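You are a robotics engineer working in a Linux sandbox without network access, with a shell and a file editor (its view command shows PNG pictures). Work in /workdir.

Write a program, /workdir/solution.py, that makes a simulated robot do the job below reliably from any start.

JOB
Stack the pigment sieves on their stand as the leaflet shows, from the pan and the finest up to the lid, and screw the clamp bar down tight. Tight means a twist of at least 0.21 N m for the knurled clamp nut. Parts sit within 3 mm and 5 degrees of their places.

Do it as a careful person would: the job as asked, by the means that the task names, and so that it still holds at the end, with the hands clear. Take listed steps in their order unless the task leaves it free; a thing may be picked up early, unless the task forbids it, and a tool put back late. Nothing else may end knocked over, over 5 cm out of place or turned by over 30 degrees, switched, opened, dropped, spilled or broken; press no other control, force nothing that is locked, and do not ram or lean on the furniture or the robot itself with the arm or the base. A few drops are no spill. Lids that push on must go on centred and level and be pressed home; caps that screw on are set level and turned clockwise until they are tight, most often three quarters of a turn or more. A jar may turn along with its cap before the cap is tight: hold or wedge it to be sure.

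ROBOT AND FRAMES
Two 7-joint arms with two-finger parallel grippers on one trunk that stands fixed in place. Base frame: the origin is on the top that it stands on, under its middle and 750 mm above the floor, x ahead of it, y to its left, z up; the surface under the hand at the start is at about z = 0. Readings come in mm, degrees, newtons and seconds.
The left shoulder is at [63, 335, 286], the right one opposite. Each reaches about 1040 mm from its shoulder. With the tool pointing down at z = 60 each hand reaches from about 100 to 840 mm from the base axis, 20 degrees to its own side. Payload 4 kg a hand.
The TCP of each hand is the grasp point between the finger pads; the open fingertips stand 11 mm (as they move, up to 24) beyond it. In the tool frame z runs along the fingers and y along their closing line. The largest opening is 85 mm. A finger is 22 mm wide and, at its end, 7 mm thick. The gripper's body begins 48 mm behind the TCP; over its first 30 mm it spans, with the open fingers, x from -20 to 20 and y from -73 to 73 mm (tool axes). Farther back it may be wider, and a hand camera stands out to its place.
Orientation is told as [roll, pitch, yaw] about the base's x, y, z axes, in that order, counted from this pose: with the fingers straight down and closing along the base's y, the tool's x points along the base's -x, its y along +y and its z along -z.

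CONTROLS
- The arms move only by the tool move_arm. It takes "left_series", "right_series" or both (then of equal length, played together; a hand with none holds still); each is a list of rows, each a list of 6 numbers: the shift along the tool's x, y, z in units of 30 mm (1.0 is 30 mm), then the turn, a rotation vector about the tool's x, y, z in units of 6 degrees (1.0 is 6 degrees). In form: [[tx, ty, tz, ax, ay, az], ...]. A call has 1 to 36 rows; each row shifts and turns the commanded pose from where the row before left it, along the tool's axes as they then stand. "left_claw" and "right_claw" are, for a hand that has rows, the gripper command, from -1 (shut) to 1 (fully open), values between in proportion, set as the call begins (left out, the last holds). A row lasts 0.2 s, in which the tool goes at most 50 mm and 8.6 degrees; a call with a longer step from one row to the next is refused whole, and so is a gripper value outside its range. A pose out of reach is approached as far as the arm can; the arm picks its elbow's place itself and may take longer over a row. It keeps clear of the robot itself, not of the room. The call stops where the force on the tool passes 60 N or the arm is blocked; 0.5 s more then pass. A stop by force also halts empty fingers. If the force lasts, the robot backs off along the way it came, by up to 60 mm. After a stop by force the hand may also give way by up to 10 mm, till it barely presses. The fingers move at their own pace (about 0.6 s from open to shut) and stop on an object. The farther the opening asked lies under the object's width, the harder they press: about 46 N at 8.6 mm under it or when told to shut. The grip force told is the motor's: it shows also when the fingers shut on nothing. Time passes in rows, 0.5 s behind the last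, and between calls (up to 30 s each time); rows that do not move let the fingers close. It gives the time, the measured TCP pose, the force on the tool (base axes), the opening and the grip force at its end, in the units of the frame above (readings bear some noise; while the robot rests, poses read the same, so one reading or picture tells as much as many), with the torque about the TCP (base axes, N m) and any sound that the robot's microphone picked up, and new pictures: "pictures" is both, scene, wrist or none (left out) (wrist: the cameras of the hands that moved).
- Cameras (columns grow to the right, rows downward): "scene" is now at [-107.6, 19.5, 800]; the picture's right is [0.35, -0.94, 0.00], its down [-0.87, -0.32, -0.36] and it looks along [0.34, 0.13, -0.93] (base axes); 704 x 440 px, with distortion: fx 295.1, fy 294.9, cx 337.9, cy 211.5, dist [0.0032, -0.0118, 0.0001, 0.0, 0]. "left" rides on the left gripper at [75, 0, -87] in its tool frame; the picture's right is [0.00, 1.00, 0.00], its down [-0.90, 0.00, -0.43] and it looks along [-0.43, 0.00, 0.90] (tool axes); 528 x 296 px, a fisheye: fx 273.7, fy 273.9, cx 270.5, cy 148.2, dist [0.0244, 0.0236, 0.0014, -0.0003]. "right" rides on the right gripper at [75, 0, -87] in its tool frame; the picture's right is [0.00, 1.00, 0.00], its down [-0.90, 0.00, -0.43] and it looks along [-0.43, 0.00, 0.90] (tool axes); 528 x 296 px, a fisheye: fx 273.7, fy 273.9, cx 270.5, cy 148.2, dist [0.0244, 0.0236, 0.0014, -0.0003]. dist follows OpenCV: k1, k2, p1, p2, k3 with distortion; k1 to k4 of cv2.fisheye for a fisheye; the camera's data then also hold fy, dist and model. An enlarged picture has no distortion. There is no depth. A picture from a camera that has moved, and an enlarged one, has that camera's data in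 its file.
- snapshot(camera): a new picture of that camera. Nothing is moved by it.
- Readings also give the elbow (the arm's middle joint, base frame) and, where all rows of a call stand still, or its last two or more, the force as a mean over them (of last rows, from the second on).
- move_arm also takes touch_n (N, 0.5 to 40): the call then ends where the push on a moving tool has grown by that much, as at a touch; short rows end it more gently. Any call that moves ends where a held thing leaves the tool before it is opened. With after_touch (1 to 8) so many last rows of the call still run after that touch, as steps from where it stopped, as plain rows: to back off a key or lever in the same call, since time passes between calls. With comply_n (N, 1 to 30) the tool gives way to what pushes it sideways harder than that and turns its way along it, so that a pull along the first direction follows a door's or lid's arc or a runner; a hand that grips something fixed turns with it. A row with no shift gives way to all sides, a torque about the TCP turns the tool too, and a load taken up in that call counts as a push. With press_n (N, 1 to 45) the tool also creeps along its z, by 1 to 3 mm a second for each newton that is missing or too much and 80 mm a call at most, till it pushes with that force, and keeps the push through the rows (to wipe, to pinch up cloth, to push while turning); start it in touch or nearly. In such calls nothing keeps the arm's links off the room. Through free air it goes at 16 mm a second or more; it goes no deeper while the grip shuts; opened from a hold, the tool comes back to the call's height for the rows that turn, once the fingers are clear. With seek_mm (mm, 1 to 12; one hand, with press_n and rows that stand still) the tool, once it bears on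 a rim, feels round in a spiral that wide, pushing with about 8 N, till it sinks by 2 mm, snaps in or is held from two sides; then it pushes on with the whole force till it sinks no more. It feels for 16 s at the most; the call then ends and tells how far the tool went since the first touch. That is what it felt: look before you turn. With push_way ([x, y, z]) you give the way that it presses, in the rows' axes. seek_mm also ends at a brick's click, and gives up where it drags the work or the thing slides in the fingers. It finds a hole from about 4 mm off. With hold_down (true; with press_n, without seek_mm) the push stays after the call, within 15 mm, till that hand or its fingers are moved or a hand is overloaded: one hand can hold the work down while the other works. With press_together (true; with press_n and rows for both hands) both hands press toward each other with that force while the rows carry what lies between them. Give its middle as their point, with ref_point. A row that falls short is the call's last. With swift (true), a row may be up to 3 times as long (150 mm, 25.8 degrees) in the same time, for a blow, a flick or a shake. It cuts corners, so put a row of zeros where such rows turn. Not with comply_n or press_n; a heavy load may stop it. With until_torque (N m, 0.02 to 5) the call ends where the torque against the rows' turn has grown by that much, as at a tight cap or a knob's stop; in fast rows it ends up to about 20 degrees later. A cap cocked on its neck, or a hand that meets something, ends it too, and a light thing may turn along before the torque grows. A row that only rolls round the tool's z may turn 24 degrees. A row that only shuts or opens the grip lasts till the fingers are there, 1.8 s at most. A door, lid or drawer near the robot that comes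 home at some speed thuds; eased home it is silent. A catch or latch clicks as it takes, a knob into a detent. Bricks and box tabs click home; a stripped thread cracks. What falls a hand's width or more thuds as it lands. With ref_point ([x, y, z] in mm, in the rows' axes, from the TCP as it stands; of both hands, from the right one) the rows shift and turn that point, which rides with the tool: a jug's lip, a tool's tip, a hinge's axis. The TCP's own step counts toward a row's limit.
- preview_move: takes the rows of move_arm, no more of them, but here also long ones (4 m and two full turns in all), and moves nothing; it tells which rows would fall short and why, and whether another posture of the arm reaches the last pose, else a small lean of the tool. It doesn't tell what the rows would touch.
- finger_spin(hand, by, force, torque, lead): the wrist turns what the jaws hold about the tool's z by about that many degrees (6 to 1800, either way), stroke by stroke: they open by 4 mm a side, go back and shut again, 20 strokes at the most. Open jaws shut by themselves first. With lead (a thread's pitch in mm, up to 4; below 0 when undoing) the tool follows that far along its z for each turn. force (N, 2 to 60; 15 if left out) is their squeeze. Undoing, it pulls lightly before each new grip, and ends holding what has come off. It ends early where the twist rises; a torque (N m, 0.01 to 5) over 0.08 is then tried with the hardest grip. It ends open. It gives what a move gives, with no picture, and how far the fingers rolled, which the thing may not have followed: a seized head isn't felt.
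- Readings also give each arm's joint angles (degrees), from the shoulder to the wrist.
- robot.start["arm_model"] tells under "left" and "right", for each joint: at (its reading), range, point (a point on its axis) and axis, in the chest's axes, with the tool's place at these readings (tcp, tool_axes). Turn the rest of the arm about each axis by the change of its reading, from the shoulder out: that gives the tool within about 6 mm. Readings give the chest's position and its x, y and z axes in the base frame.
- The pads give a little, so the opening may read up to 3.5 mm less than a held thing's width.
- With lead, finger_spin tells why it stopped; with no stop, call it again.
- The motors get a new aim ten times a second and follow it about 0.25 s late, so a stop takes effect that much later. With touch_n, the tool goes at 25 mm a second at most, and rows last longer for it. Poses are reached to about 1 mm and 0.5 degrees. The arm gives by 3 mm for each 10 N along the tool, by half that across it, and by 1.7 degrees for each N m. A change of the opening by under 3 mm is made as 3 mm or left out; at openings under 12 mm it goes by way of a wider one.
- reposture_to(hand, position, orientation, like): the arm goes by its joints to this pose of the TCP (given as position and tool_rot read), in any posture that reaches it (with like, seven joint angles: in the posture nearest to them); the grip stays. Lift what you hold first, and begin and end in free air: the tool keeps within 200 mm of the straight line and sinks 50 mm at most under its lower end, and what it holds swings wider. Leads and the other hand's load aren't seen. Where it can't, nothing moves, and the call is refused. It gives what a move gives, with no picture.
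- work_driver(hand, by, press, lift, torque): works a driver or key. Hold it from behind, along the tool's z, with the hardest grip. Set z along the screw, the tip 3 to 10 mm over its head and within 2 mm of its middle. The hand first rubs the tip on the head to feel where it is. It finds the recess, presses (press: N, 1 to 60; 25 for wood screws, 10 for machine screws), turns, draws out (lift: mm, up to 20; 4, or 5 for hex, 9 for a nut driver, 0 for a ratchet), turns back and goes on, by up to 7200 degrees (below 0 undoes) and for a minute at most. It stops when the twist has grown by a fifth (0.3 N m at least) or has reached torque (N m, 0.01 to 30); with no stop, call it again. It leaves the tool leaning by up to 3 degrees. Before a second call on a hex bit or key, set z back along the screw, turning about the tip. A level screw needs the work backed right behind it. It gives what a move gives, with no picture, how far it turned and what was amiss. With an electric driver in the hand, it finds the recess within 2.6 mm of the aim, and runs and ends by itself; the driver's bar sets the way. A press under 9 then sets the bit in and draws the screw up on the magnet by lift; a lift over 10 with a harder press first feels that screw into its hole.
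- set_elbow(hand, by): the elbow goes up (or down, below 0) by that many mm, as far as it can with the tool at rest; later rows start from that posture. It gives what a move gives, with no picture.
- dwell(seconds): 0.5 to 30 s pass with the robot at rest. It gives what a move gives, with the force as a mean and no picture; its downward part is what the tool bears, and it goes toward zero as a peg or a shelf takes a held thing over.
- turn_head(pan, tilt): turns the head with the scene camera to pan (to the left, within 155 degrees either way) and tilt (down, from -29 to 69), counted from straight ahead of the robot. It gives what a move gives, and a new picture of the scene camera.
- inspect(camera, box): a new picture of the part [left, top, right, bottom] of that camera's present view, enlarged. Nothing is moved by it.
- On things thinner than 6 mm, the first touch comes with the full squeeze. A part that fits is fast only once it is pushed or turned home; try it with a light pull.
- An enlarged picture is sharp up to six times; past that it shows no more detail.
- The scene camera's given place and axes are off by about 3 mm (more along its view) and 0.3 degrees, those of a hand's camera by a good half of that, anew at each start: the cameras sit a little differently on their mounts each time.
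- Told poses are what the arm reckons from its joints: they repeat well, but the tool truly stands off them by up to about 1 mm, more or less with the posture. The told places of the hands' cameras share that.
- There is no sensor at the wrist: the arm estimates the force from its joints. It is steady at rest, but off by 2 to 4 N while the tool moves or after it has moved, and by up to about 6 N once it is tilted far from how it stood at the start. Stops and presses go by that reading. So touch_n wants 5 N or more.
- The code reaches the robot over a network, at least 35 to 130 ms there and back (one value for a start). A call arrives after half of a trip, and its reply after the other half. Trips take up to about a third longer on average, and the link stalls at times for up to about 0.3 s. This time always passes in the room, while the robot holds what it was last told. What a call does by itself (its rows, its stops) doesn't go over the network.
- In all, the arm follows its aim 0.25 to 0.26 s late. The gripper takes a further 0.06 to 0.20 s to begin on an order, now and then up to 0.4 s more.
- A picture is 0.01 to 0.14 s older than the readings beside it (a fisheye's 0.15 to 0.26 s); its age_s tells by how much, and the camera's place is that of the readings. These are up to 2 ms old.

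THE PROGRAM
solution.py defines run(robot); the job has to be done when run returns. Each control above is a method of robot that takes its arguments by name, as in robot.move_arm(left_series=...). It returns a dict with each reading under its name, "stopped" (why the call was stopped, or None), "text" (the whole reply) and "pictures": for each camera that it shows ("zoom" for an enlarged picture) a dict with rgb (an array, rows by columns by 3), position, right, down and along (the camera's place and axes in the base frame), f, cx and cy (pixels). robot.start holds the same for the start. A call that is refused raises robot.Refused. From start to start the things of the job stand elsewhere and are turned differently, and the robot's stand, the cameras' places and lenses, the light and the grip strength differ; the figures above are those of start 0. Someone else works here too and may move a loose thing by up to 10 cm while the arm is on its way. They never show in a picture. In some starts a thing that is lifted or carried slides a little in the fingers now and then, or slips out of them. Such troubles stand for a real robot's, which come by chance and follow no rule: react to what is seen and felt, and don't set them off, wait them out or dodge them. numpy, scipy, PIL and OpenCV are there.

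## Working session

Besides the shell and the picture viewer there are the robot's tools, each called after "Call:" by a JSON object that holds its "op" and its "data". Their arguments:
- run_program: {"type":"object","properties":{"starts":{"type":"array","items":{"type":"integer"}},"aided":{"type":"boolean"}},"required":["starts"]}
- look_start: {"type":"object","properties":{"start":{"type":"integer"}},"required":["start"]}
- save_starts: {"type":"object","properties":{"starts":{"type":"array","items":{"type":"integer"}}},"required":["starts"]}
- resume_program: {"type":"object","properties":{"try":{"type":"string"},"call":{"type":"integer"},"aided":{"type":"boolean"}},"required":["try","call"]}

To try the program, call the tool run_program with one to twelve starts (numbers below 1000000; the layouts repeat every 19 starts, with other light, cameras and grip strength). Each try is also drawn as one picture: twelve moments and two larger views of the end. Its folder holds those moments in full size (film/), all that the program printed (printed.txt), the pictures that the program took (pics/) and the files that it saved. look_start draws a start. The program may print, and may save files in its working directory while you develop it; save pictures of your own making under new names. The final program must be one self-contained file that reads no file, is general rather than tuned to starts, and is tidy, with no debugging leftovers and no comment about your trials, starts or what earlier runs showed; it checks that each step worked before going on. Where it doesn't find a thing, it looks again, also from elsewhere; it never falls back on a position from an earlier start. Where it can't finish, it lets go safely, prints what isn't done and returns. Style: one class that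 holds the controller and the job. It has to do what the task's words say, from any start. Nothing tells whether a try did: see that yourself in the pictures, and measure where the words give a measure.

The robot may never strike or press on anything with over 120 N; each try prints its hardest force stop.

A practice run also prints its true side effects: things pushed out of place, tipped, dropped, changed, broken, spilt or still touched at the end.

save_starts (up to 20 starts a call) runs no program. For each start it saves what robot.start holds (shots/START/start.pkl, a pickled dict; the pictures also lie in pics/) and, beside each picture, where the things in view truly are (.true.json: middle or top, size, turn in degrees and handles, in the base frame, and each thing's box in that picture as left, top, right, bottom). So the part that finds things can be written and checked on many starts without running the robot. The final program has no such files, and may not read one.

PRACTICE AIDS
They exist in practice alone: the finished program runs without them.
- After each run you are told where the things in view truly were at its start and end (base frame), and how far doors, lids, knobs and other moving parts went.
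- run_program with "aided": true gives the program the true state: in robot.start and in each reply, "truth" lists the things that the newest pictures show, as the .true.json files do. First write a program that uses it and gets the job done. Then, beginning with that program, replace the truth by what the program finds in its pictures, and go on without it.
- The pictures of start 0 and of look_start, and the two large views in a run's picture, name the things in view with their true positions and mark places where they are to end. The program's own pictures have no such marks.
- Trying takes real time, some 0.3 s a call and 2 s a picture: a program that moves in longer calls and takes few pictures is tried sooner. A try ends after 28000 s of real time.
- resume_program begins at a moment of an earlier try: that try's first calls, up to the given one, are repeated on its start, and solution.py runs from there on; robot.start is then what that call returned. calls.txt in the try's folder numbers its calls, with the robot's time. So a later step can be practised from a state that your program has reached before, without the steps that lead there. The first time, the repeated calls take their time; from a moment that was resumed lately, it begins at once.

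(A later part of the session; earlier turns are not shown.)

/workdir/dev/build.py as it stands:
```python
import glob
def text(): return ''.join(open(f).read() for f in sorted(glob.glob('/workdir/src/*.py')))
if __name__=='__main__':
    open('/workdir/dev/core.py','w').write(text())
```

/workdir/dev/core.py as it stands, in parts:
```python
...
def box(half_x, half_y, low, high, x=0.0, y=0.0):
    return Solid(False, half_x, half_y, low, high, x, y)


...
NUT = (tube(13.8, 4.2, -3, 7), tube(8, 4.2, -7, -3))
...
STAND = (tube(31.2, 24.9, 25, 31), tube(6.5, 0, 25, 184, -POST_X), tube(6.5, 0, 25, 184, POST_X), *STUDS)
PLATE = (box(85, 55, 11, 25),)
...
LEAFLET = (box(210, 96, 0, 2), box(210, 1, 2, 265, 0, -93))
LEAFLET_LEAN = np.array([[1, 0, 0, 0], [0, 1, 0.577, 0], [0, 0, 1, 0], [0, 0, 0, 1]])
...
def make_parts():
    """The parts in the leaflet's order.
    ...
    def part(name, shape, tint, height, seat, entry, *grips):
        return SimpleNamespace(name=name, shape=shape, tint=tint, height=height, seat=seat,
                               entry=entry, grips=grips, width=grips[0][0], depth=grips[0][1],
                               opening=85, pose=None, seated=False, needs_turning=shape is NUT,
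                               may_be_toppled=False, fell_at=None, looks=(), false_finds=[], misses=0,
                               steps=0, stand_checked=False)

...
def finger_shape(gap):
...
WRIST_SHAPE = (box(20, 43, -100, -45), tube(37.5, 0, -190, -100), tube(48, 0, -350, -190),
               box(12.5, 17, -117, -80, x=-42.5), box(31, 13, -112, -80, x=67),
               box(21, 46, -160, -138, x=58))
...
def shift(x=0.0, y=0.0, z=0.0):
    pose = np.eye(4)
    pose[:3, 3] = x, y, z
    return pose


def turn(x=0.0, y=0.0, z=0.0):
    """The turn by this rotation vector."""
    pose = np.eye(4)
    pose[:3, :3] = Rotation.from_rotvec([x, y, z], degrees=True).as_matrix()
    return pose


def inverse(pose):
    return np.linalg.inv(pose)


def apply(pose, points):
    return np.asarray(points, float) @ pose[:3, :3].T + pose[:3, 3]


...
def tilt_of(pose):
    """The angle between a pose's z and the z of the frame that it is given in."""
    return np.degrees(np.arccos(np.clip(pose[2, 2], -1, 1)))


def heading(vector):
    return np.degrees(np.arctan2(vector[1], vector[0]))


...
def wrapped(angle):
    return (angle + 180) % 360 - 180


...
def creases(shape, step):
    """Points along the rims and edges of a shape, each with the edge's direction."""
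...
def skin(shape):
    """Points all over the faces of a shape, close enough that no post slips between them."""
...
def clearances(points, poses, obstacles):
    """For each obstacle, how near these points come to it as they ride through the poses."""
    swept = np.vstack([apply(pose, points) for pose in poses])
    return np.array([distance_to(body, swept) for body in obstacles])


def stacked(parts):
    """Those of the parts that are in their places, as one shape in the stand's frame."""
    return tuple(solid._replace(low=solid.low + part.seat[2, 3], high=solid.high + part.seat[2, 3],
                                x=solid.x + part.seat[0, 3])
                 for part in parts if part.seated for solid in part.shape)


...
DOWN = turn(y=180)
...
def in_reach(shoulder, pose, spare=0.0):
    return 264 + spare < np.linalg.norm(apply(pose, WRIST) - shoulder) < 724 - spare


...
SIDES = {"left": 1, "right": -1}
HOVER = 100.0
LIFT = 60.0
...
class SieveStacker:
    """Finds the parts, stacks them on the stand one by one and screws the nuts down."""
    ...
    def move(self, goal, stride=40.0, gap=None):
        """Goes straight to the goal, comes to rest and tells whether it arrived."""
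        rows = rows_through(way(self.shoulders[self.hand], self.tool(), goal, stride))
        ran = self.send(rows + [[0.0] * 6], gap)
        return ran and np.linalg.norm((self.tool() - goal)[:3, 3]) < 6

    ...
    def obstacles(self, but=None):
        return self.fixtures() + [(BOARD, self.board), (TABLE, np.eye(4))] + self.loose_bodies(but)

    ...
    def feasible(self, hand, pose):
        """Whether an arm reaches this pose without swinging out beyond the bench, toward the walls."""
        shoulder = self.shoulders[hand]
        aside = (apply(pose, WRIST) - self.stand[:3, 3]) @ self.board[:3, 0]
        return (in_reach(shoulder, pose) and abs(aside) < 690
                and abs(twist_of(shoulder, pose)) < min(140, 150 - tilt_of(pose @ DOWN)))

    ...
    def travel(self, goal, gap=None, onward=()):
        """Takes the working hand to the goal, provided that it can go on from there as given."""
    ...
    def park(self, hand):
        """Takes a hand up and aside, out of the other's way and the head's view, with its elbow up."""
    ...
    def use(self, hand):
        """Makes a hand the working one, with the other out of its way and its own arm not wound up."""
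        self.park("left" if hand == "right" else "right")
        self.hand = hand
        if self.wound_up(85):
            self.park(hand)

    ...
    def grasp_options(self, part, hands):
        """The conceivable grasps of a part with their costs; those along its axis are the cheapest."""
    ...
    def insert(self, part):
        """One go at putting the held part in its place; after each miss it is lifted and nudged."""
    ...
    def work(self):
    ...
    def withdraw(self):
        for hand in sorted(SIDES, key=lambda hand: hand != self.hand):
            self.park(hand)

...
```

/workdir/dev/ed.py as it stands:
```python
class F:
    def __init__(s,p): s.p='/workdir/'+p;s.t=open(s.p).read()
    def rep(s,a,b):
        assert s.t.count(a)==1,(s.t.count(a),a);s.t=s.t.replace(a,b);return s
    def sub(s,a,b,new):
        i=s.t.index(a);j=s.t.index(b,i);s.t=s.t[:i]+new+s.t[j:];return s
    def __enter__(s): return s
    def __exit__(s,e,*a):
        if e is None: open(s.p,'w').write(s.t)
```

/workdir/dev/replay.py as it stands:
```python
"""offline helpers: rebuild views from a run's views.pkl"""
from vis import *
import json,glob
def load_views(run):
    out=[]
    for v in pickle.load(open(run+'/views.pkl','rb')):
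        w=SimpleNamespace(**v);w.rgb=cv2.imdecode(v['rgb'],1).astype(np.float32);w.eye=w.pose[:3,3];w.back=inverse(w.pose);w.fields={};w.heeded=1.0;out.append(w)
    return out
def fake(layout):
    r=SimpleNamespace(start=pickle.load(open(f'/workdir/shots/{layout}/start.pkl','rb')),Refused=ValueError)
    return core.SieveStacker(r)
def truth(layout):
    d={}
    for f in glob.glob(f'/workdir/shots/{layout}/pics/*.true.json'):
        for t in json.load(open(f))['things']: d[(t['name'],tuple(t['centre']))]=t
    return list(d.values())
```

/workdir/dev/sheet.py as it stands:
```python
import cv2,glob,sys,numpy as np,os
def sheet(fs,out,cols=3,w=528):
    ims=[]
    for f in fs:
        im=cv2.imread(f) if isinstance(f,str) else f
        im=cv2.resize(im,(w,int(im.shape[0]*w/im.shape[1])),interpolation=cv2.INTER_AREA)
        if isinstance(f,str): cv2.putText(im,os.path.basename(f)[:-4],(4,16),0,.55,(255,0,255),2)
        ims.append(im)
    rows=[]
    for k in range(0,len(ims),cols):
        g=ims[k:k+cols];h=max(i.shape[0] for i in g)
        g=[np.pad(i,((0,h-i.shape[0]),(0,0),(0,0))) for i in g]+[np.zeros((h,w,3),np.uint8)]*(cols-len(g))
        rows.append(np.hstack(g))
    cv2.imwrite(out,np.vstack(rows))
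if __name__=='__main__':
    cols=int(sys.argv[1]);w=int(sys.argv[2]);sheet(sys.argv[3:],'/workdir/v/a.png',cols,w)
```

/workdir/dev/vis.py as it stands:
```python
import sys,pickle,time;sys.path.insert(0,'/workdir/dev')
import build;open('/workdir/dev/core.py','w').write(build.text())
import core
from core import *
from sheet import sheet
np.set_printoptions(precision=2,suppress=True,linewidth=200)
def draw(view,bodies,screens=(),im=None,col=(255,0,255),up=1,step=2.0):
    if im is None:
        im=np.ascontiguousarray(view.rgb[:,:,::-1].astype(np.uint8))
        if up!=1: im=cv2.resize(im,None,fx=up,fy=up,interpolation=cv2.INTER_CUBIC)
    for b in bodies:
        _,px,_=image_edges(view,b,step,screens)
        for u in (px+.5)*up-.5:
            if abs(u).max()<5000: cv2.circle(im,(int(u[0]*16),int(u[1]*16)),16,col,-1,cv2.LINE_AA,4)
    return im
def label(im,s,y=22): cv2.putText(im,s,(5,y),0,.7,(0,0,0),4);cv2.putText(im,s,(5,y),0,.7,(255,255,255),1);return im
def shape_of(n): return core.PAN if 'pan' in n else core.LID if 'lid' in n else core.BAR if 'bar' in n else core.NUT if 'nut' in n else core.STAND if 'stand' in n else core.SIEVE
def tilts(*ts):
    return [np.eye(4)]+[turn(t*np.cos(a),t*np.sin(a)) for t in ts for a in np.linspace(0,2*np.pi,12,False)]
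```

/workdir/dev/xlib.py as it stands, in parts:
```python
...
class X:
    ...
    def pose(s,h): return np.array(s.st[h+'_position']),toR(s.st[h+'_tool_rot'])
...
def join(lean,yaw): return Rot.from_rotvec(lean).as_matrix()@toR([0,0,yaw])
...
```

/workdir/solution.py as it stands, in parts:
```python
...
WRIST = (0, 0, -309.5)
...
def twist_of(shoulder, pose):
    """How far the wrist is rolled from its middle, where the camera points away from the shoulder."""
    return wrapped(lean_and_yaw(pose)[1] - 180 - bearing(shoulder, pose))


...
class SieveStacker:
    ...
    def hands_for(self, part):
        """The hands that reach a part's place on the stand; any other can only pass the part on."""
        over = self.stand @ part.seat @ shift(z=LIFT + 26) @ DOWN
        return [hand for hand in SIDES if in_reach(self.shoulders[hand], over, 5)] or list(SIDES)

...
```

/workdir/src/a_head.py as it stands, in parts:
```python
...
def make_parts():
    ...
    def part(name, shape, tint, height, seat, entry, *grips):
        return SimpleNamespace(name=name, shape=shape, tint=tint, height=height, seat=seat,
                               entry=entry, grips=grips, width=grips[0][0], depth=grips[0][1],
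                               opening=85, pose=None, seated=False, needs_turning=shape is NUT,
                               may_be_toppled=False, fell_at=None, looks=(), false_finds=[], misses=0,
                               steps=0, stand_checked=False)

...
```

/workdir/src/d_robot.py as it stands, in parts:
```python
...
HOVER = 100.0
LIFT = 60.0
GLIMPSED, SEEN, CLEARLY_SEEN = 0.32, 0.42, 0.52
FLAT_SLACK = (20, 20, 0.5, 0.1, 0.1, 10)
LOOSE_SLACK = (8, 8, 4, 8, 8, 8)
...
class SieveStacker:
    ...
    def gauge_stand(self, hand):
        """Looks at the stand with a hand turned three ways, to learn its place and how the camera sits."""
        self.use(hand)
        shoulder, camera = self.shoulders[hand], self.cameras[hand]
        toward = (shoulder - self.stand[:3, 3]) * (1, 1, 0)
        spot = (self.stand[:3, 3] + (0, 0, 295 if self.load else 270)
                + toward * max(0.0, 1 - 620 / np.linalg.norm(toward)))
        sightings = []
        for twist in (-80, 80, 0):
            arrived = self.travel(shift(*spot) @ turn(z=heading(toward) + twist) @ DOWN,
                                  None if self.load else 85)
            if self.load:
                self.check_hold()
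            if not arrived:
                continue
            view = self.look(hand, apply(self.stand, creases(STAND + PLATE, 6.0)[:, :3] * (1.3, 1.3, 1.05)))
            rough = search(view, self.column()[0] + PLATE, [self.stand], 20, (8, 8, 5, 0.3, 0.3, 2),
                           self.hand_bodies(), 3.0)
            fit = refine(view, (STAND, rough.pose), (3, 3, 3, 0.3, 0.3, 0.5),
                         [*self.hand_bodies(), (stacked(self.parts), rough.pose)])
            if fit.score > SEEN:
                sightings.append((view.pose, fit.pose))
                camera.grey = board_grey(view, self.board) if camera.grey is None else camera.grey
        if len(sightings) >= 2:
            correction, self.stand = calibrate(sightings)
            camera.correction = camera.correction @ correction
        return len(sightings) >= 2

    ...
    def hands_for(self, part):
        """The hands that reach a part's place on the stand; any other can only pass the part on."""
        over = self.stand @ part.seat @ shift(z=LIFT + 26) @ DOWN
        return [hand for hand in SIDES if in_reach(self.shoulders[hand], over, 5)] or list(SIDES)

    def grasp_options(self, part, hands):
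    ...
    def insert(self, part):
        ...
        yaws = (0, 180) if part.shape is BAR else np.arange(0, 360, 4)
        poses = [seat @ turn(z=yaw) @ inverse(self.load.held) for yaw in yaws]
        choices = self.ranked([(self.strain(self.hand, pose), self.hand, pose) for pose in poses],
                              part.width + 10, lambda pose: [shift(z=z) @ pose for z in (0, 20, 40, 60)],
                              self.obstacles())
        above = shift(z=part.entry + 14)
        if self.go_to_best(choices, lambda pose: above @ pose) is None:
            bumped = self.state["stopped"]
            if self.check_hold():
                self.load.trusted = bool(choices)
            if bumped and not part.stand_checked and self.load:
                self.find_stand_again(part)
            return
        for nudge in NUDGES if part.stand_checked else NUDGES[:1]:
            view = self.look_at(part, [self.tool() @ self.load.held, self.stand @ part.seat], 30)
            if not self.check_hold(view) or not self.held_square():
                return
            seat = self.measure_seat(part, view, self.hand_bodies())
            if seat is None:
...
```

```bash
cd /workdir/dev && export OMP_NUM_THREADS=1 OPENBLAS_NUM_THREADS=1 && cat > /tmp/dist.py <<'E'
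import sys;sys.path.insert(0,'/workdir/dev')
from replay import *
allp=[]
for l in range(19):
    T=truth(l);st=[t for t in T if 'stand' in t['name']][0];lf=[t for t in T if 'leaflet' in t['name']][0]
    S=shift(*st['centre'][:2])@turn(z=st['yaw'])
    ps=[t for t in T if any(k in t['name'] for k in('pan','test','lid','bar','nut'))]
    loc={}
    for t in ps:
        c=apply(inverse(S),t['centre']);loc[(t['name'],round(c[0]/9),round(c[1]/9))]=c
    P=np.array(list(loc.values()));D=np.linalg.norm(P[:,None,:2]-P[None,:,:2],axis=2)+np.eye(len(P))*999
    W=apply(S,P)
    print(l,st['centre'][:2],st['yaw'],'leaf',apply(inverse(S),lf['centre'])[:2].round(),round(wrapped(lf['yaw']-st['yaw'])),'n',len(P),'minsep',D.min().round(),'x',P[:,0].min().round(),P[:,0].max().round(),'y',P[:,1].min().round(),P[:,1].max().round(),'plate',np.maximum(abs(P[:,0])-85,abs(P[:,1])-55).min().round(),'maxr',np.hypot(*W[:,:2].T).max().round(),'minr',np.hypot(*W[:,:2].T).min().round(), [ (c[:2].round().tolist()) for k,c in loc.items() if 'bar' in k[0]])
E
python3 /tmp/dist.py
```

```text
0 [330.0, 50.0] -90.0 leaf [ 33. 327.] -13 n 11 minsep 82.0 x -298.0 823.0 y -144.0 229.0 plate 57.0 maxr 954.0 minr 208.0 [[-42.0, -143.0]]
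1 [330.0, -50.0] -90.0 leaf [-62. 322.] -10 n 11 minsep 87.0 x -359.0 823.0 y -125.0 229.0 plate 56.0 maxr 1037.0 minr 222.0 [[79.0, -124.0]]
2 [520.0, 0.0] 90.0 leaf [-54. 322.] -2 n 10 minsep 71.0 x -367.0 353.0 y -143.0 133.0 plate 27.0 maxr 669.0 minr 404.0 [[1.0, -82.0]]
3 [330.0, 150.0] -90.0 leaf [-17. 308.] -5 n 10 minsep 74.0 x -349.0 375.0 y -148.0 114.0 plate 57.0 maxr 618.0 minr 209.0 [[34.0, -145.0]]
4 [330.0, 50.0] -90.0 leaf [ 14. 327.] 13 n 11 minsep 85.0 x -248.0 823.0 y -147.0 229.0 plate 53.0 maxr 954.0 minr 183.0 [[59.0, -147.0]]
5 [520.0, 0.0] 90.0 leaf [  8. 298.] -5 n 10 minsep 108.0 x -303.0 369.0 y -143.0 144.0 plate 57.0 maxr 687.0 minr 439.0 [[-9.0, -125.0]]
6 [520.0, 0.0] 90.0 leaf [-15. 317.] -3 n 10 minsep 101.0 x -333.0 285.0 y -150.0 128.0 plate 65.0 maxr 695.0 minr 406.0 [[151.0, -150.0]]
7 [330.0, 150.0] -90.0 leaf [-25. 317.] -2 n 10 minsep 107.0 x -251.0 366.0 y -147.0 127.0 plate 48.0 maxr 593.0 minr 216.0 [[-24.0, -146.0]]
8 [330.0, 150.0] -90.0 leaf [-17. 326.] 1 n 11 minsep 89.0 x -293.0 823.0 y -145.0 230.0 plate 55.0 maxr 876.0 minr 197.0 [[95.0, -141.0]]
9 [520.0, 0.0] 90.0 leaf [ 40. 325.] 0 n 10 minsep 87.0 x -305.0 304.0 y -146.0 180.0 plate 44.0 maxr 732.0 minr 412.0 [[-41.0, -128.0]]
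10 [520.0, -100.0] 90.0 leaf [ 73. 301.] 2 n 10 minsep 124.0 x -370.0 372.0 y -147.0 120.0 plate 54.0 maxr 731.0 minr 414.0 [[48.0, -143.0]]
11 [520.0, 100.0] 90.0 leaf [-79. 308.] 6 n 10 minsep 107.0 x -365.0 334.0 y -151.0 136.0 plate 50.0 maxr 701.0 minr 406.0 [[-146.0, -136.0]]
12 [520.0, -50.0] 90.0 leaf [ 89. 300.] 3 n 10 minsep 100.0 x -335.0 375.0 y -130.0 126.0 plate 56.0 maxr 704.0 minr 404.0 [[-101.0, -111.0]]
13 [280.0, 100.0] -90.0 leaf [-49. 298.] 1 n 11 minsep 97.0 x -352.0 823.0 y -141.0 229.0 plate 54.0 maxr 884.0 minr 175.0 [[-6.0, -141.0]]
14 [330.0, 50.0] -90.0 leaf [-74. 314.] -4 n 10 minsep 92.0 x -300.0 334.0 y -155.0 184.0 plate 73.0 maxr 563.0 minr 201.0 [[-40.0, -146.0]]
15 [520.0, -50.0] 90.0 leaf [ 60. 312.] 6 n 10 minsep 77.0 x -370.0 343.0 y -168.0 151.0 plate 44.0 maxr 742.0 minr 422.0 [[18.0, -131.0]]
16 [330.0, -50.0] -90.0 leaf [-42. 303.] 4 n 11 minsep 86.0 x -356.0 823.0 y -147.0 229.0 plate 32.0 maxr 1037.0 minr 267.0 [[-117.0, -31.0]]
17 [520.0, -50.0] 90.0 leaf [ 61. 317.] 5 n 11 minsep 66.0 x -367.0 823.0 y -173.0 230.0 plate 45.0 maxr 826.0 minr 462.0 [[0.0, -100.0]]
18 [330.0, 50.0] -90.0 leaf [-39. 326.] -9 n 10 minsep 111.0 x -366.0 311.0 y -146.0 180.0 plate 66.0 maxr 567.0 minr 210.0 [[-52.0, -146.0]]
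```

```bash
cd /workdir/dev && export OMP_NUM_THREADS=1 OPENBLAS_NUM_THREADS=1 && cat > mock.py <<'E'
"""planner-only simulation on synthetic layouts (ideal vision, ideal arms)"""
import sys;sys.path.insert(0,'/workdir/dev')
from vis import *
from multiprocessing import Pool
import copy,traceback
START=pickle.load(open('/workdir/shots/0/start.pkl','rb'))
def layout(seed,sep=8):
    r=np.random.default_rng(seed);near=r.random()<.5
    S=shift(r.choice([470,520,520,520,570]) if near else r.choice([280,330,330,380]),r.choice([-150,-100,-50,0,50,100,150]))@turn(z=90 if near else -90)
    B=S@shift(y=15);L=S@shift(r.uniform(-95,95),r.uniform(297,328))@turn(z=r.uniform(-13,13))@LEAFLET_LEAN
    bodies=[(PLATE,S),(STAND,S),((box(210,96,0,40),),L@inverse(LEAFLET_LEAN))];poses={}
    parts=make_parts()
    for k in (7,0,1,2,3,4,5,6,8,9):
        p=parts[k]
        for _ in range(2000):
            x,y=r.uniform(-375,375),r.uniform(-175,185)
            if k==7 and r.random()<.8: x,y=r.uniform(-150,150),r.uniform(-150,-80)
            out=max(abs(x)-360,abs(y-15)-150);a=p.shape[0].a if k!=7 else 12
            R=turn(z=r.uniform(0,360));ground=11
            if out>0:
                ground=0
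                if out<a or k==7:
                    d=(np.sign(x),0) if abs(x)-360>abs(y-15)-150 else (0,np.sign(y))
                    t=90 if p.shape is NUT and r.random()<.3 else 45 if p.shape is NUT else 6 if k==7 else 15
                    R=turn(-d[1]*t,d[0]*t)@R
            z=ground-apply(R,creases(p.shape,6.0)[:,:3])[:,2].min()
            P=S@shift(x,y,z)@R
            if 175<np.hypot(*P[:2,3])<750 and P[0,3]>135 and clearances(skin(p.shape),[P],bodies).min()>sep: break
        poses[p.name]=P;bodies.append((p.shape,P))
    return S,B,L,poses
class Robot:
    Refused=ValueError
    start=START
    def preview_move(s,**k): return {'text':''}
class Mock(core.SieveStacker):
    def __init__(s,seed,sep=8):
        super().__init__(Robot());s.true=layout(seed,sep);s.T={h:core.SieveStacker.tool(s,h) for h in SIDES};s.G={h:85 for h in SIDES};s.state=dict(stopped=None);s.log=[];s.worst=(99,'')
    def tool(s,hand=None): return s.T[hand or s.hand] if hasattr(s,'T') else super().tool(hand)
    def gap(s): return s.G[s.hand]
    def wound_up(s,m): return False
    def unroll(s): pass
    def send(s,rows,gap=None,**o):
        if gap is not None: s.G[s.hand]=gap if gap else s.cur.width
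        T=s.T[s.hand];ps=[]
        for r in rows:
            T2=T@shift(*np.array(r[:3])*30)@turn(*np.array(r[3:])*6)
            if not in_reach(s.shoulders[s.hand],T2,-8): s.log.append('OUT');s.T[s.hand]=T;return False
            T=T2;ps.append(T)
        s.T[s.hand]=T
        if s.stand is not None:
            c=clearances(skin(finger_shape(s.gap())+WRIST_SHAPE),ps,[(STAND,s.stand),(LEAFLET,s.leaflet),(stacked(s.parts[:5]),s.stand)][:2]).min()
            if c<s.worst[0]: s.worst=(round(c,1),getattr(s,'cur',s.parts[0]).name)
        return True
    def feel(s,goal,force=8.):
        if force==7: s.move(goal,2)
        elif force==6: s.move(shift(z=6)@goal,2)
        else: s.move(shift(z=8)@goal,2)
    def head_view(s,*a): s.park('right');s.park('left')
    def find_fixtures(s): s.head_view();s.stand,s.board,s.leaflet=s.true[:3]
    def survey(s,area=None):
        s.head_view()
        for p in s.parts:
            if p.pose is None and not(s.load and s.load.part is p): p.pose=s.true[3][p.name]
    def look(s,*a): return None
    def look_at(s,*a): return None
    def look_around(s,part,place): part.pose=s.true[3][part.name];return True
    def gauge_stand(s,hand):
        s.use(hand);sh=s.shoulders[hand];toward=(sh-s.stand[:3,3])*(1,1,0)
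        spot=(s.stand[:3,3]+(0,0,295 if s.load else 270)+toward*max(0.0,1-620/np.linalg.norm(toward)))
        n=sum(s.travel(shift(*spot)@turn(z=heading(toward)+t)@DOWN,None if s.load else 85) for t in(-80,80,0))
        if n<3: s.log.append('gauge%d'%n)
        return n>=2
    def sight(s,part,reach): return True
    def check_hold(s,view=None): s.load.trusted=True;return True
    def measure_seat(s,part,*a): return s.stand@part.seat
    def check_seat(s,part): part.pose=s.stand@part.seat;part.seated=True
    def screw_down(s,nut): nut.needs_turning=False
    def find_stand_again(s,part): s.log.append('STAND');part.stand_checked=True;s.refused=[]
    def set_down(s):
        p=s.load.part;s.log.append('D');super().set_down()
        if p.pose is not None: s.true[3][p.name]=p.pose
    def step(s,part):
        if getattr(s,'cur',None) is not part: s.log.append('|'+part.name[:3])
        s.cur=part
        s.log.append('h' if part.pose is None and not s.load else '.');super().step(part)
def one(a):
    seed,sep=a;j=Mock(seed,sep);t0=time.time()
    try: j.work();j.withdraw();r='ok'
    except RuntimeError as e: r='FAIL '+str(e)
    except Exception: r='CRASH '+traceback.format_exc()
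    p=getattr(j,'cur',j.parts[0])
    return seed,r,j.true[0][:2,3].tolist(),max(q.steps for q in j.parts),j.worst,''.join(j.log)[-120:],None if r=='ok' else (j.true[3][p.name][:3,3].round().tolist(),round(tilt_of(j.true[3][p.name]))),round(time.time()-t0)
if __name__=='__main__':
    sep=float(sys.argv[1]);ss=range(int(sys.argv[2]),int(sys.argv[3])) if sys.argv[2][0]!='=' else [int(a.lstrip('=')) for a in sys.argv[2:]]
    with Pool(2) as p:
        for r in p.imap(one,[(s,sep) for s in ss]): print(*r,flush=True)
E
timeout 560 python3 mock.py 10 0 40
```

```text
0 ok [330.0, -100.0] 5 (np.float64(6.4), 'blue 45 um sieve') |pan..D..|blu..|gre..|yel..|ora..D..|red..|lid..D..|cla..D..|fir..D...|sec... None 18
1 ok [380.0, 150.0] 4 (np.float64(6.2), 'pan') |pan..|blu..|gre..|yel..|ora..|red..|lid..D..|cla..D..|fir...|sec... None 20
2 ok [470.0, -50.0] 5 (np.float64(6.5), 'pan') |pan..|blu..|gre..|yel..|ora..|red..|lid..|cla..|fir...|sec..D... None 14
3 ok [470.0, -100.0] 4 (np.float64(6.2), 'blue 45 um sieve') |pan..|blu..|gre..|yel..|ora..|red..|lid..|cla..D..|fir...|sec... None 14
4 ok [380.0, 0.0] 4 (np.float64(5.8), 'pan') |pan..D..|blu..|gre..|yel..|ora..|red..|lid..|cla..|fir...|sec... None 14
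5 ok [280.0, 100.0] 4 (np.float64(6.2), 'pan') |pan..|blu..|gre..|yel..|ora..D..|red..|lid..|cla..D..|fir...|sec... None 15
6 ok [330.0, -50.0] 5 (np.float64(6.2), 'pan') |pan..D..|blu..|gre..|yel..|ora..|red..|lid..|cla..D..|fir..D...|sec... None 18
7 ok [330.0, 150.0] 5 (np.float64(6.4), 'blue 45 um sieve') |pan..D..|blu..|gre..|yel..|ora..D..|red..D..|lid..|cla..D..|fir..D...|sec... None 17
8 FAIL the pan would not go into its place [520.0, 150.0] 46 (np.float64(21.4), 'pan') |pan.....D.....D.....D.....D.....D.....D.....D.....D.....D ([485.0, -30.0, 27.0], 0) 29
9 ok [380.0, -50.0] 5 (np.float64(6.4), 'blue 45 um sieve') |pan..|blu..|gre..|yel..|ora..|red..|lid..|cla..|fir..D...|sec... None 13
10 ok [330.0, -100.0] 5 (np.float64(6.2), 'pan') |pan..|blu..|gre..D..|yel..|ora..D..|red..|lid..|cla..|fir..D...|sec..D... None 20
11 ok [520.0, 0.0] 4 (np.float64(6.2), 'pan') |pan..|blu..|gre..|yel..|ora..|red..|lid..|cla..D..|fir...|sec... None 16
12 ok [570.0, 150.0] 3 (np.float64(6.2), 'pan') |pan..|blu..|gre..|yel..|ora..|red..|lid..|cla..|fir...|sec... None 11
13 ok [380.0, 100.0] 4 (np.float64(6.2), 'pan') |pan..|blu..|gre..|yel..D..|ora..|red..|lid..|cla..|fir...|sec... None 14
14 ok [330.0, -50.0] 5 (np.float64(6.2), 'pan') |pan..D..|blu..|gre..D..|yel..D..|ora..|red..|lid..D..|cla..D..|fir..D...|sec..D... None 19
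15 ok [330.0, 100.0] 4 (np.float64(6.2), 'pan') |pan..|blu..|gre..|yel..D..|ora..D..|red..D..|lid..|cla..|fir...|sec... None 16
16 ok [380.0, 0.0] 5 (np.float64(6.2), 'pan') |pan..D..|blu..|gre..|yel..|ora..|red..|lid..|cla..|fir...|sec..D... None 14
17 ok [280.0, -100.0] 4 (np.float64(6.4), 'blue 45 um sieve') |pan..|blu..D..|gre..|yel..|ora..|red..|lid..|cla..D..|fir...|sec... None 15
18 ok [520.0, 100.0] 6 (np.float64(6.2), 'pan') |pan..|blu..|gre..|yel..|ora..|red..|lid..|cla....D..|fir...|sec... None 18
19 FAIL the orange 125 um sieve would not go into its place [520.0, 150.0] 46 (np.float64(5.8), 'pan') |pan..|blu..|gre..|yel..|ora.........D.........D.........D.........D.........D ([565.0, -150.0, 25.0], 0) 35
20 ok [520.0, 0.0] 5 (np.float64(6.2), 'pan') |pan..D..|blu..|gre..|yel..|ora..|red..|lid..|cla..|fir..D...|sec... None 12
21 ok [330.0, 50.0] 5 (np.float64(6.2), 'pan') |pan..|blu..|gre..D..|yel..|ora..|red..|lid..|cla..|fir..D...|sec..D... None 15
22 ok [520.0, -100.0] 5 (np.float64(6.4), 'blue 45 um sieve') |pan..|blu..|gre..D..|yel..|ora..|red..|lid..D..|cla..|fir...|sec..D... None 16
23 ok [330.0, 50.0] 5 (np.float64(5.5), 'pan') |pan..D..|blu..|gre..|yel..|ora..|red..D..|lid..|cla..|fir...|sec..D... None 14
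24 ok [520.0, -50.0] 5 (np.float64(6.4), 'blue 45 um sieve') |pan..|blu..D..|gre..D..|yel..|ora..|red..|lid..|cla..|fir...|sec..D... None 14
25 FAIL the pan would not go into its place [570.0, -150.0] 46 (np.float64(20.7), 'pan') |pan..D....D....D....D....D....D....D....D....D....D....D... ([575.0, 70.0, 27.0], 0) 28
26 FAIL the clamp bar would not go into its place [520.0, -100.0] 46 (np.float64(5.8), 'pan') |pan..D..|blu..|gre..|yel..|ora..D..|red..|lid..|cla.........h.........h.........h.........h..... ([658.0, -84.0, 7.0], 6) 174
27 ok [280.0, -50.0] 5 (np.float64(5.8), 'pan') |pan..|blu..|gre..|yel..D..|ora..|red..|lid..D..|cla..D..|fir..D...|sec..D... None 18
28 ok [280.0, 150.0] 7 (np.float64(6.4), 'blue 45 um sieve') |pan..|blu..D..|gre..|yel..|ora..|red..|lid..D..|cla..|fir...|sec..D..D... None 20
29 ok [520.0, 0.0] 4 (np.float64(5.8), 'pan') |pan..|blu..|gre..|yel..|ora..D..|red..|lid..|cla..|fir...|sec... None 13
30 ok [520.0, 0.0] 4 (np.float64(6.2), 'pan') |pan..D..|blu..|gre..|yel..|ora..|red..|lid..|cla..|fir...|sec... None 14
31 ok [330.0, -150.0] 4 (np.float64(5.8), 'pan') |pan..|blu..D..|gre..|yel..D..|ora..|red..D..|lid..|cla..D..|fir...|sec... None 16
32 ok [570.0, 50.0] 6 (np.float64(6.2), 'pan') |pan..D..|blu..|gre..|yel..|ora..|red..|lid..|cla....D..|fir...|sec... None 15
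33 ok [520.0, 0.0] 5 (np.float64(6.2), 'pan') |pan..|blu..D..|gre..|yel..|ora..|red..|lid..|cla..|fir...|sec..D... None 14
34 ok [470.0, 150.0] 3 (np.float64(5.8), 'pan') |pan..|blu..|gre..|yel..|ora..|red..|lid..|cla..|fir...|sec... None 13
35 ok [570.0, 0.0] 5 (np.float64(6.4), 'blue 45 um sieve') |pan..|blu..|gre..D..|yel..|ora..|red..|lid..|cla..D..|fir..D...|sec..D... None 19
36 ok [520.0, -50.0] 3 (np.float64(6.4), 'blue 45 um sieve') |pan..|blu..|gre..|yel..|ora..|red..|lid..|cla..|fir...|sec... None 14
37 ok [330.0, 50.0] 4 (np.float64(6.5), 'pan') |pan..|blu..|gre..D..|yel..|ora..|red..|lid..D..|cla..D..|fir...|sec... None 16
38 ok [520.0, -100.0] 3 (np.float64(6.2), 'pan') |pan..|blu..|gre..|yel..|ora..|red..|lid..|cla..|fir...|sec... None 13
39 ok [280.0, 0.0] 5 (np.float64(6.2), 'pan') |pan..|blu..|gre..D..|yel..|ora..|red..|lid..|cla..D..|fir..D...|sec... None 23
```

```bash
cd /workdir/dev && cat cfg.json && ls -la ../solution.py mock.py && export OMP_NUM_THREADS=1 OPENBLAS_NUM_THREADS=1 && cat > /tmp/m1.py <<'E'
import sys;sys.path.insert(0,'/workdir/dev')
from mock import *
def show(seed,sep=10,n=14,start=None):
    j=Mock(seed,sep);print('seed',seed,'stand',j.true[0][:2,3],'leaflet',j.true[2][:2,3])
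    on=[start is None];cnt=[0]
    tr=j.travel
    def travel(goal,gap=None,onward=()):
        a=j.tool();r=tr(goal,gap,onward)
        if on[0] and hasattr(j,'cur'): print('    travel',j.hand,a[:3,3].round(),'->',goal[:3,3].round(),'lean',round(tilt_of(goal@DOWN)),'tw',round(twist_of(j.shoulders[j.hand],goal)),'dist',round(np.linalg.norm(apply(goal,WRIST)-j.shoulders[j.hand])),r)
        return r
    j.travel=travel
    st=j.step
    def step(p):
        if start and p.name.startswith(start): on[0]=True
        if on[0]:
            cnt[0]+=1
            if cnt[0]>n: raise RuntimeError('enough')
            print('  step',p.name,'load' if j.load else '',j.hand,j.hands_for(p),None if p.pose is None else p.pose[:3,3].round(),p.misses)
        st(p)
    j.step=step
    try: j.work()
    except RuntimeError as e: print(e)
    return j
if __name__=='__main__':
    show(8,n=7);show(19,n=5,start='ora');show(25,n=8)
E
python3 /tmp/m1.py
```

```text
{}
-rw-r--r-- 1 agent agent 69634 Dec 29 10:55 ../solution.py
-rw-r--r-- 1 agent agent  5294 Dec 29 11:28 mock.py
seed 8 stand [520. 150.] leaflet [198.55 115.56]
  step pan  right ['left', 'right'] [628. -32.  25.] 0
    travel right [487. 115. 270.] -> [628. -32. 148.] lean 0 tw 12 dist 666 True
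  step pan load right ['left', 'right'] None 0
    travel right [628. -32. 108.] -> [520. 150.  83.] lean 0 tw -21 dist 676 False
    travel right [628. -32. 108.] -> [520. 150.  83.] lean 0 tw -73 dist 676 False
    travel right [628. -32. 108.] -> [520. 150.  83.] lean 0 tw 107 dist 676 False
    travel right [628. -32. 108.] -> [520. 150.  83.] lean 0 tw 11 dist 676 False
    travel right [628. -32. 108.] -> [520. 150.  83.] lean 0 tw 75 dist 676 False
  step pan load right ['left', 'right'] None 0
    travel right [628. -32. 108.] -> [520. 150.  83.] lean 0 tw -105 dist 676 False
  step pan load right ['left', 'right'] None 0
  step pan load right ['left', 'right'] None 0
    travel right [628. -32. 108.] -> [485. -30. 108.] lean 0 tw 4 dist 539 True
  step pan  right ['left', 'right'] [485. -30.  27.] 0
    travel right [485. -30. 118.] -> [485. -30. 150.] lean 0 tw 4 dist 550 True
  step pan load right ['left', 'right'] None 0
    travel right [485. -30. 110.] -> [520. 150.  83.] lean 0 tw -21 dist 676 False
    travel right [485. -30. 110.] -> [520. 150.  83.] lean 0 tw -73 dist 676 False
    travel right [485. -30. 110.] -> [520. 150.  83.] lean 0 tw 107 dist 676 False
    travel right [485. -30. 110.] -> [520. 150.  83.] lean 0 tw 11 dist 676 False
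    travel right [485. -30. 110.] -> [520. 150.  83.] lean 0 tw 75 dist 676 False
enough
seed 19 stand [520. 150.] leaflet [221.14 107.04]
  step orange 125 um sieve  left ['left', 'right'] [ 510. -197.   23.] 0
    travel left [520. 150. 165.] -> [510. 430. 390.] lean 0 tw -12 dist 618 True
    travel right [ 510. -430.  390.] -> [ 510. -197.  145.] lean 0 tw 2 dist 499 True
  step orange 125 um sieve load right ['left', 'right'] None 0
    travel right [ 510. -197.  105.] -> [520. 150. 172.] lean 0 tw -2 dist 696 False
  step orange 125 um sieve load right ['left', 'right'] None 0
    travel right [ 510. -197.  105.] -> [520. 150. 172.] lean 0 tw 26 dist 696 False
  step orange 125 um sieve load right ['left', 'right'] None 0
    travel right [ 510. -197.  105.] -> [520. 150. 172.] lean 0 tw 54 dist 696 False
    travel right [ 510. -197.  105.] -> [520. 150. 172.] lean 0 tw -70 dist 696 False
  step orange 125 um sieve load right ['left', 'right'] None 0
    travel right [ 510. -197.  105.] -> [520. 150. 172.] lean 0 tw 82 dist 696 False
enough
seed 25 stand [ 570. -150.] leaflet [ 261.59 -203.85]
  step pan  right ['left', 'right'] [719. -71.  20.] 0
    travel right [ 570. -150.  270.] -> [713. -71. 144.] lean 5 tw -23 dist 699 True
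  step pan load right ['left', 'right'] None 0
    travel right [722. -71. 105.] -> [572.  68. 110.] lean 20 tw 2 dist 557 True
  step pan  right ['left', 'right'] [575.  70.  27.] 0
    travel right [554.  53. 116.] -> [ 510. -430.  390.] lean 0 tw 12 dist 618 True
    travel left [510. 430. 390.] -> [575.  70. 150.] lean 0 tw -5 dist 604 True
  step pan load left ['left', 'right'] None 0
    travel left [575.  70. 110.] -> [ 570. -150.   83.] lean 0 tw 16 dist 711 False
    travel left [575.  70. 110.] -> [ 570. -150.   83.] lean 0 tw 72 dist 711 False
    travel left [575.  70. 110.] -> [ 570. -150.   83.] lean 0 tw -108 dist 711 False
    travel left [575.  70. 110.] -> [ 570. -150.   83.] lean 0 tw -12 dist 711 False
    travel left [575.  70. 110.] -> [ 570. -150.   83.] lean 0 tw -80 dist 711 False
    travel left [575.  70. 110.] -> [ 570. -150.   83.] lean 0 tw 100 dist 711 False
  step pan load left ['left', 'right'] None 0
  step pan load left ['left', 'right'] None 0
    travel left [575.  70. 110.] -> [575.  70. 108.] lean 0 tw 7 dist 593 True
  step pan  left ['left', 'right'] [575.  70.  27.] 0
    travel left [575.  70. 118.] -> [575.  70. 150.] lean 0 tw 7 dist 604 True
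  step pan load left ['left', 'right'] None 0
    travel left [575.  70. 110.] -> [ 570. -150.   83.] lean 0 tw 16 dist 711 False
    travel left [575.  70. 110.] -> [ 570. -150.   83.] lean 0 tw 72 dist 711 False
    travel left [575.  70. 110.] -> [ 570. -150.   83.] lean 0 tw -108 dist 711 False
    travel left [575.  70. 110.] -> [ 570. -150.   83.] lean 0 tw -12 dist 711 False
    travel left [575.  70. 110.] -> [ 570. -150.   83.] lean 0 tw -80 dist 711 False
    travel left [575.  70. 110.] -> [ 570. -150.   83.] lean 0 tw 100 dist 711 False
enough
```

```bash
cd /workdir/dev && export OMP_NUM_THREADS=1 OPENBLAS_NUM_THREADS=1 && cat > /tmp/m2.py <<'E'
import sys;sys.path.insert(0,'/tmp')
from m1 import *
j=show(26,n=2,start='clamp')
p=j.parts[7];p.pose=j.true[3][p.name];print(p.pose.round(2))
p.width,p.depth=p.grips[0];p.opening=32
obs=j.obstacles();print([ (len(o[0]),o[1][:3,3].round()) for o in obs])
pts=skin(finger_shape(p.opening)+WRIST_SHAPE)
for c,h,pose in sorted(j.grasp_options(p,SIDES),key=lambda o:o[0])[:12]:
    poses=[pose@shift(z=-b) for b in (0,25,60,HOVER)]+[shift(z=LIFT)@pose]
    print(round(c),h,pose[:3,3].round(),[j.feasible(h,q) for q in poses],clearances(pts,poses,obs).round(1))
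E
python3 /tmp/m2.py
```

```text
seed 26 stand [ 520. -100.] leaflet [ 200.9  -182.15]
  step clamp bar  right ['left', 'right'] [658. -84.   7.] 0
    travel right [ 520. -100.  229.] -> [658. -84. 237.] lean 0 tw 7 dist 698 True
  step clamp bar  right ['left', 'right'] [658. -84.   7.] 1
    travel right [658. -84. 237.] -> [658. -84. 237.] lean 0 tw 7 dist 698 True
enough
[[  0.04   0.99   0.1  657.69]
 [ -1.     0.04  -0.   -83.7 ]
 [ -0.    -0.1    0.99   7.31]
 [  0.     0.     0.     1.  ]]
[(20, array([ 520., -100.,    0.])), (1, array([ 520., -100.,    0.])), (2, array([ 201., -182.,    0.])), (1, array([ 505., -100.,    0.])), (1, array([0., 0., 0.])), (3, array([658., -84.,   7.])), (2, array([ 470., -426.,   18.])), (2, array([438., 185.,  18.]))]
11 right [660. -84.  29.] [np.True_, np.True_, np.True_, np.True_, np.True_] [ 46.2  32.4 336.1  -3.9   3.    4.2 335.8 273.1]
21 right [660. -84.  29.] [np.True_, np.True_, np.True_, np.True_, np.True_] [ 46.2  32.4 336.1  -3.9   3.    4.2 307.5 287.1]
30 left [660. -84.  29.] [np.False_, np.False_, np.False_, np.False_, np.False_] [ 46.2  32.4 336.1  -3.9   3.    4.2 307.5 287.1]
49 left [660. -84.  29.] [np.False_, np.False_, np.False_, np.False_, np.False_] [ 46.2  32.4 336.1  -3.9   3.    4.2 335.8 273.1]
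60 right [660. -86.  31.] [np.True_, np.True_, np.True_, np.True_, np.True_] [ 46.1  31.7 334.5  -3.9   3.    4.2 320.4 293.4]
60 right [659. -59.  29.] [np.True_, np.True_, np.True_, np.True_, np.True_] [ 49.2  32.  338.7  -3.8   3.1   4.2 358.3 258.2]
61 right [ 661. -109.   29.] [np.True_, np.True_, np.True_, np.True_, np.True_] [ 46.1  32.9 333.5  -4.    2.8   4.2 313.  289.3]
63 left [660. -79.  32.] [np.True_, np.True_, np.True_, np.True_, np.True_] [ 47.1  29.1 337.6  -3.9   3.    4.2 346.6 272.2]
64 right [658. -39.  29.] [np.True_, np.True_, np.True_, np.True_, np.True_] [ 57.   31.6 340.8  -3.7   3.1   4.2 374.8 247.5]
66 right [ 662. -129.   29.] [np.True_, np.True_, np.True_, np.True_, np.True_] [ 48.9  33.2 331.5  -4.1   2.8   4.2 295.  303.1]
67 right [660. -88.  31.] [np.True_, np.True_, np.True_, np.True_, np.True_] [ 46.2  30.1 332.8  -3.9   2.9   4.2 309.5 297.7]
68 right [660. -86.  31.] [np.True_, np.True_, np.True_, np.True_, np.True_] [ 46.1  31.7 334.5  -3.9   3.    4.2 288.5 293.4]
```

```bash
cd /workdir/dev && export OMP_NUM_THREADS=1 OPENBLAS_NUM_THREADS=1 && python3 - <<'E'
from ed import F
with F('src/a_head.py') as f:
    f.rep('''steps=0, stand_checked=False)''','''steps=0, stand_checked=False, failed_hand=None)''')
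with F('src/d_robot.py') as f:
    f.rep('''        """The hands that reach a part's place on the stand; any other can only pass the part on."""
        over = self.stand @ part.seat @ shift(z=LIFT + 26) @ DOWN
        return [hand for hand in SIDES if in_reach(self.shoulders[hand], over, 5)] or list(SIDES)
''','''        """The hands that can bring a part over the posts to its place; any other can only pass it on."""
        over = self.stand @ shift(part.seat[0, 3], 0, OVER_POSTS) @ DOWN
        able = [hand for hand in SIDES if in_reach(self.shoulders[hand], over, 5)]
        return [hand for hand in able if hand != part.failed_hand] or able or list(SIDES)
''')
    f.rep('''LIFT = 60.0
''','''LIFT = 60.0
OVER_POSTS = 295.0
''')
    f.rep('''(0, 0, 295 if self.load else 270)''','''(0, 0, OVER_POSTS if self.load else 270)''')
    f.rep('''            if self.check_hold():
                self.load.trusted = bool(choices)
''','''            if self.check_hold() and not choices:
                self.load.trusted, part.failed_hand = False, self.hand
''')
with F('dev/mock.py') as f:
    f.rep('''            z=ground-apply(R,creases(p.shape,6.0)[:,:3])[:,2].min()
            P=S@shift(x,y,z)@R
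''','''            c=apply(shift(x,y,0)@R,skin(p.shape));z=(11*((abs(c[:,0])<360)&(abs(c[:,1]-15)<150))-c[:,2]).max()
            P=S@shift(x,y,z)@R
''')
    f.rep("s.worst=(round(c,1),getattr(s,'cur',s.parts[0]).name)","s.worst=(round(float(c),1),getattr(s,'cur',s.parts[0]).name[:4])")
    f.rep("''.join(j.log)[-120:]","''.join(j.log)[-120:] if r!='ok' or max(q.steps for q in j.parts)>7 or set(j.log)&{'OUT','gauge2','STAND','h'} else ''")
E
sed -n '/def insert/,/for nudge/p' ../src/d_robot.py; timeout 570 python3 mock.py 10 =8 19 25 26 $(seq 40 90)
```

```text
    def insert(self, part):
        """One go at putting the held part in its place; after each miss it is lifted and nudged."""
        seat = self.stand @ part.seat
        yaws = (0, 180) if part.shape is BAR else np.arange(0, 360, 4)
        poses = [seat @ turn(z=yaw) @ inverse(self.load.held) for yaw in yaws]
        choices = self.ranked([(self.strain(self.hand, pose), self.hand, pose) for pose in poses],
                              part.width + 10, lambda pose: [shift(z=z) @ pose for z in (0, 20, 40, 60)],
                              self.obstacles())
        above = shift(z=part.entry + 14)
        if self.go_to_best(choices, lambda pose: above @ pose) is None:
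            bumped = self.state["stopped"]
            if self.check_hold() and not choices:
                self.load.trusted, part.failed_hand = False, self.hand
            if bumped and not part.stand_checked and self.load:
                self.find_stand_again(part)
            return
        for nudge in NUDGES if part.stand_checked else NUDGES[:1]:
8 ok [520.0, 150.0] 5 (6.2, 'pan')  None 17
19 ok [520.0, 150.0] 5 (5.8, 'pan')  None 14
25 ok [570.0, -150.0] 4 (6.4, 'pan')  None 14
26 ok [520.0, -100.0] 4 (5.8, 'pan')  None 14
40 ok [280.0, 50.0] 6 (5.8, 'pan')  None 19
41 ok [380.0, 100.0] 4 (5.8, 'pan')  None 15
42 ok [330.0, 0.0] 4 (6.4, 'blue')  None 14
43 ok [330.0, -150.0] 4 (6.2, 'pan')  None 13
44 ok [570.0, -100.0] 5 (6.2, 'pan')  None 14
45 ok [330.0, 0.0] 5 (6.4, 'blue')  None 15
46 ok [280.0, -150.0] 5 (6.2, 'pan')  None 16
47 ok [330.0, 100.0] 4 (6.2, 'pan')  None 16
48 ok [520.0, 50.0] 3 (6.4, 'blue')  None 15
49 ok [570.0, 50.0] 4 (6.2, 'pan')  None 14
50 ok [330.0, 100.0] 5 (6.5, 'blue')  None 14
51 ok [380.0, -50.0] 5 (6.2, 'pan')  None 19
52 ok [330.0, 50.0] 4 (6.4, 'blue')  None 13
53 ok [520.0, 100.0] 4 (5.8, 'pan')  None 13
54 ok [520.0, 0.0] 5 (6.4, 'blue')  None 14
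55 ok [330.0, 150.0] 4 (6.4, 'blue')  None 15
56 ok [330.0, -150.0] 4 (4.6, 'blue')  None 14
57 ok [380.0, 0.0] 5 (3.8, 'clam')  None 14
58 ok [520.0, 150.0] 5 (6.4, 'blue')  None 18
59 ok [330.0, 100.0] 5 (6.2, 'pan')  None 19
60 ok [520.0, -150.0] 12 (6.4, 'blue') |pan..|blu..|gre..|yel..D..|ora..|red..|lid..|cla..|fir.........D...|sec... None 21
61 ok [520.0, 100.0] 5 (5.8, 'pan')  None 14
62 ok [330.0, 100.0] 5 (6.2, 'pan')  None 14
63 ok [380.0, 150.0] 5 (3.9, 'clam')  None 24
64 ok [380.0, 0.0] 5 (6.4, 'blue')  None 15
65 ok [520.0, 0.0] 4 (6.4, 'blue')  None 13
66 ok [330.0, 50.0] 4 (6.2, 'pan')  None 13
67 ok [520.0, -150.0] 4 (6.2, 'blue')  None 11
68 ok [520.0, 100.0] 8 (5.8, 'pan') |pan..D..|blu......D..|gre..|yel..D..|ora..|red..|lid..|cla..|fir...|sec... None 17
69 ok [330.0, 0.0] 5 (6.0, 'pan')  None 13
70 ok [520.0, 100.0] 3 (6.2, 'pan')  None 12
71 ok [520.0, 0.0] 5 (6.2, 'pan')  None 17
72 ok [330.0, -150.0] 5 (6.2, 'pan')  None 16
73 ok [520.0, -50.0] 5 (5.8, 'pan')  None 12
74 ok [330.0, 0.0] 5 (6.4, 'blue')  None 15
75 ok [520.0, -100.0] 3 (6.3, 'pan')  None 12
76 ok [330.0, 150.0] 4 (6.4, 'blue')  None 14
77 ok [330.0, 0.0] 4 (6.2, 'pan')  None 14
78 ok [470.0, 150.0] 5 (5.6, 'pan')  None 17
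79 ok [380.0, -150.0] 4 (5.8, 'pan')  None 15
80 ok [280.0, -150.0] 4 (6.4, 'blue')  None 16
81 ok [470.0, -100.0] 7 (5.8, 'pan')  None 18
82 ok [330.0, 100.0] 5 (6.2, 'pan')  None 15
83 ok [520.0, -150.0] 3 (5.8, 'pan')  None 12
84 ok [280.0, 150.0] 5 (6.3, 'blue')  None 14
85 ok [570.0, 0.0] 4 (6.1, 'pan')  None 17
86 ok [280.0, -100.0] 5 (6.2, 'pan')  None 18
87 ok [280.0, 100.0] 4 (6.4, 'blue')  None 14
88 ok [570.0, 50.0] 5 (6.2, 'pan')  None 16
89 ok [330.0, 100.0] 4 (6.2, 'pan')  None 18
90 ok [470.0, 50.0] 5 (6.5, 'pan')  None 17
```

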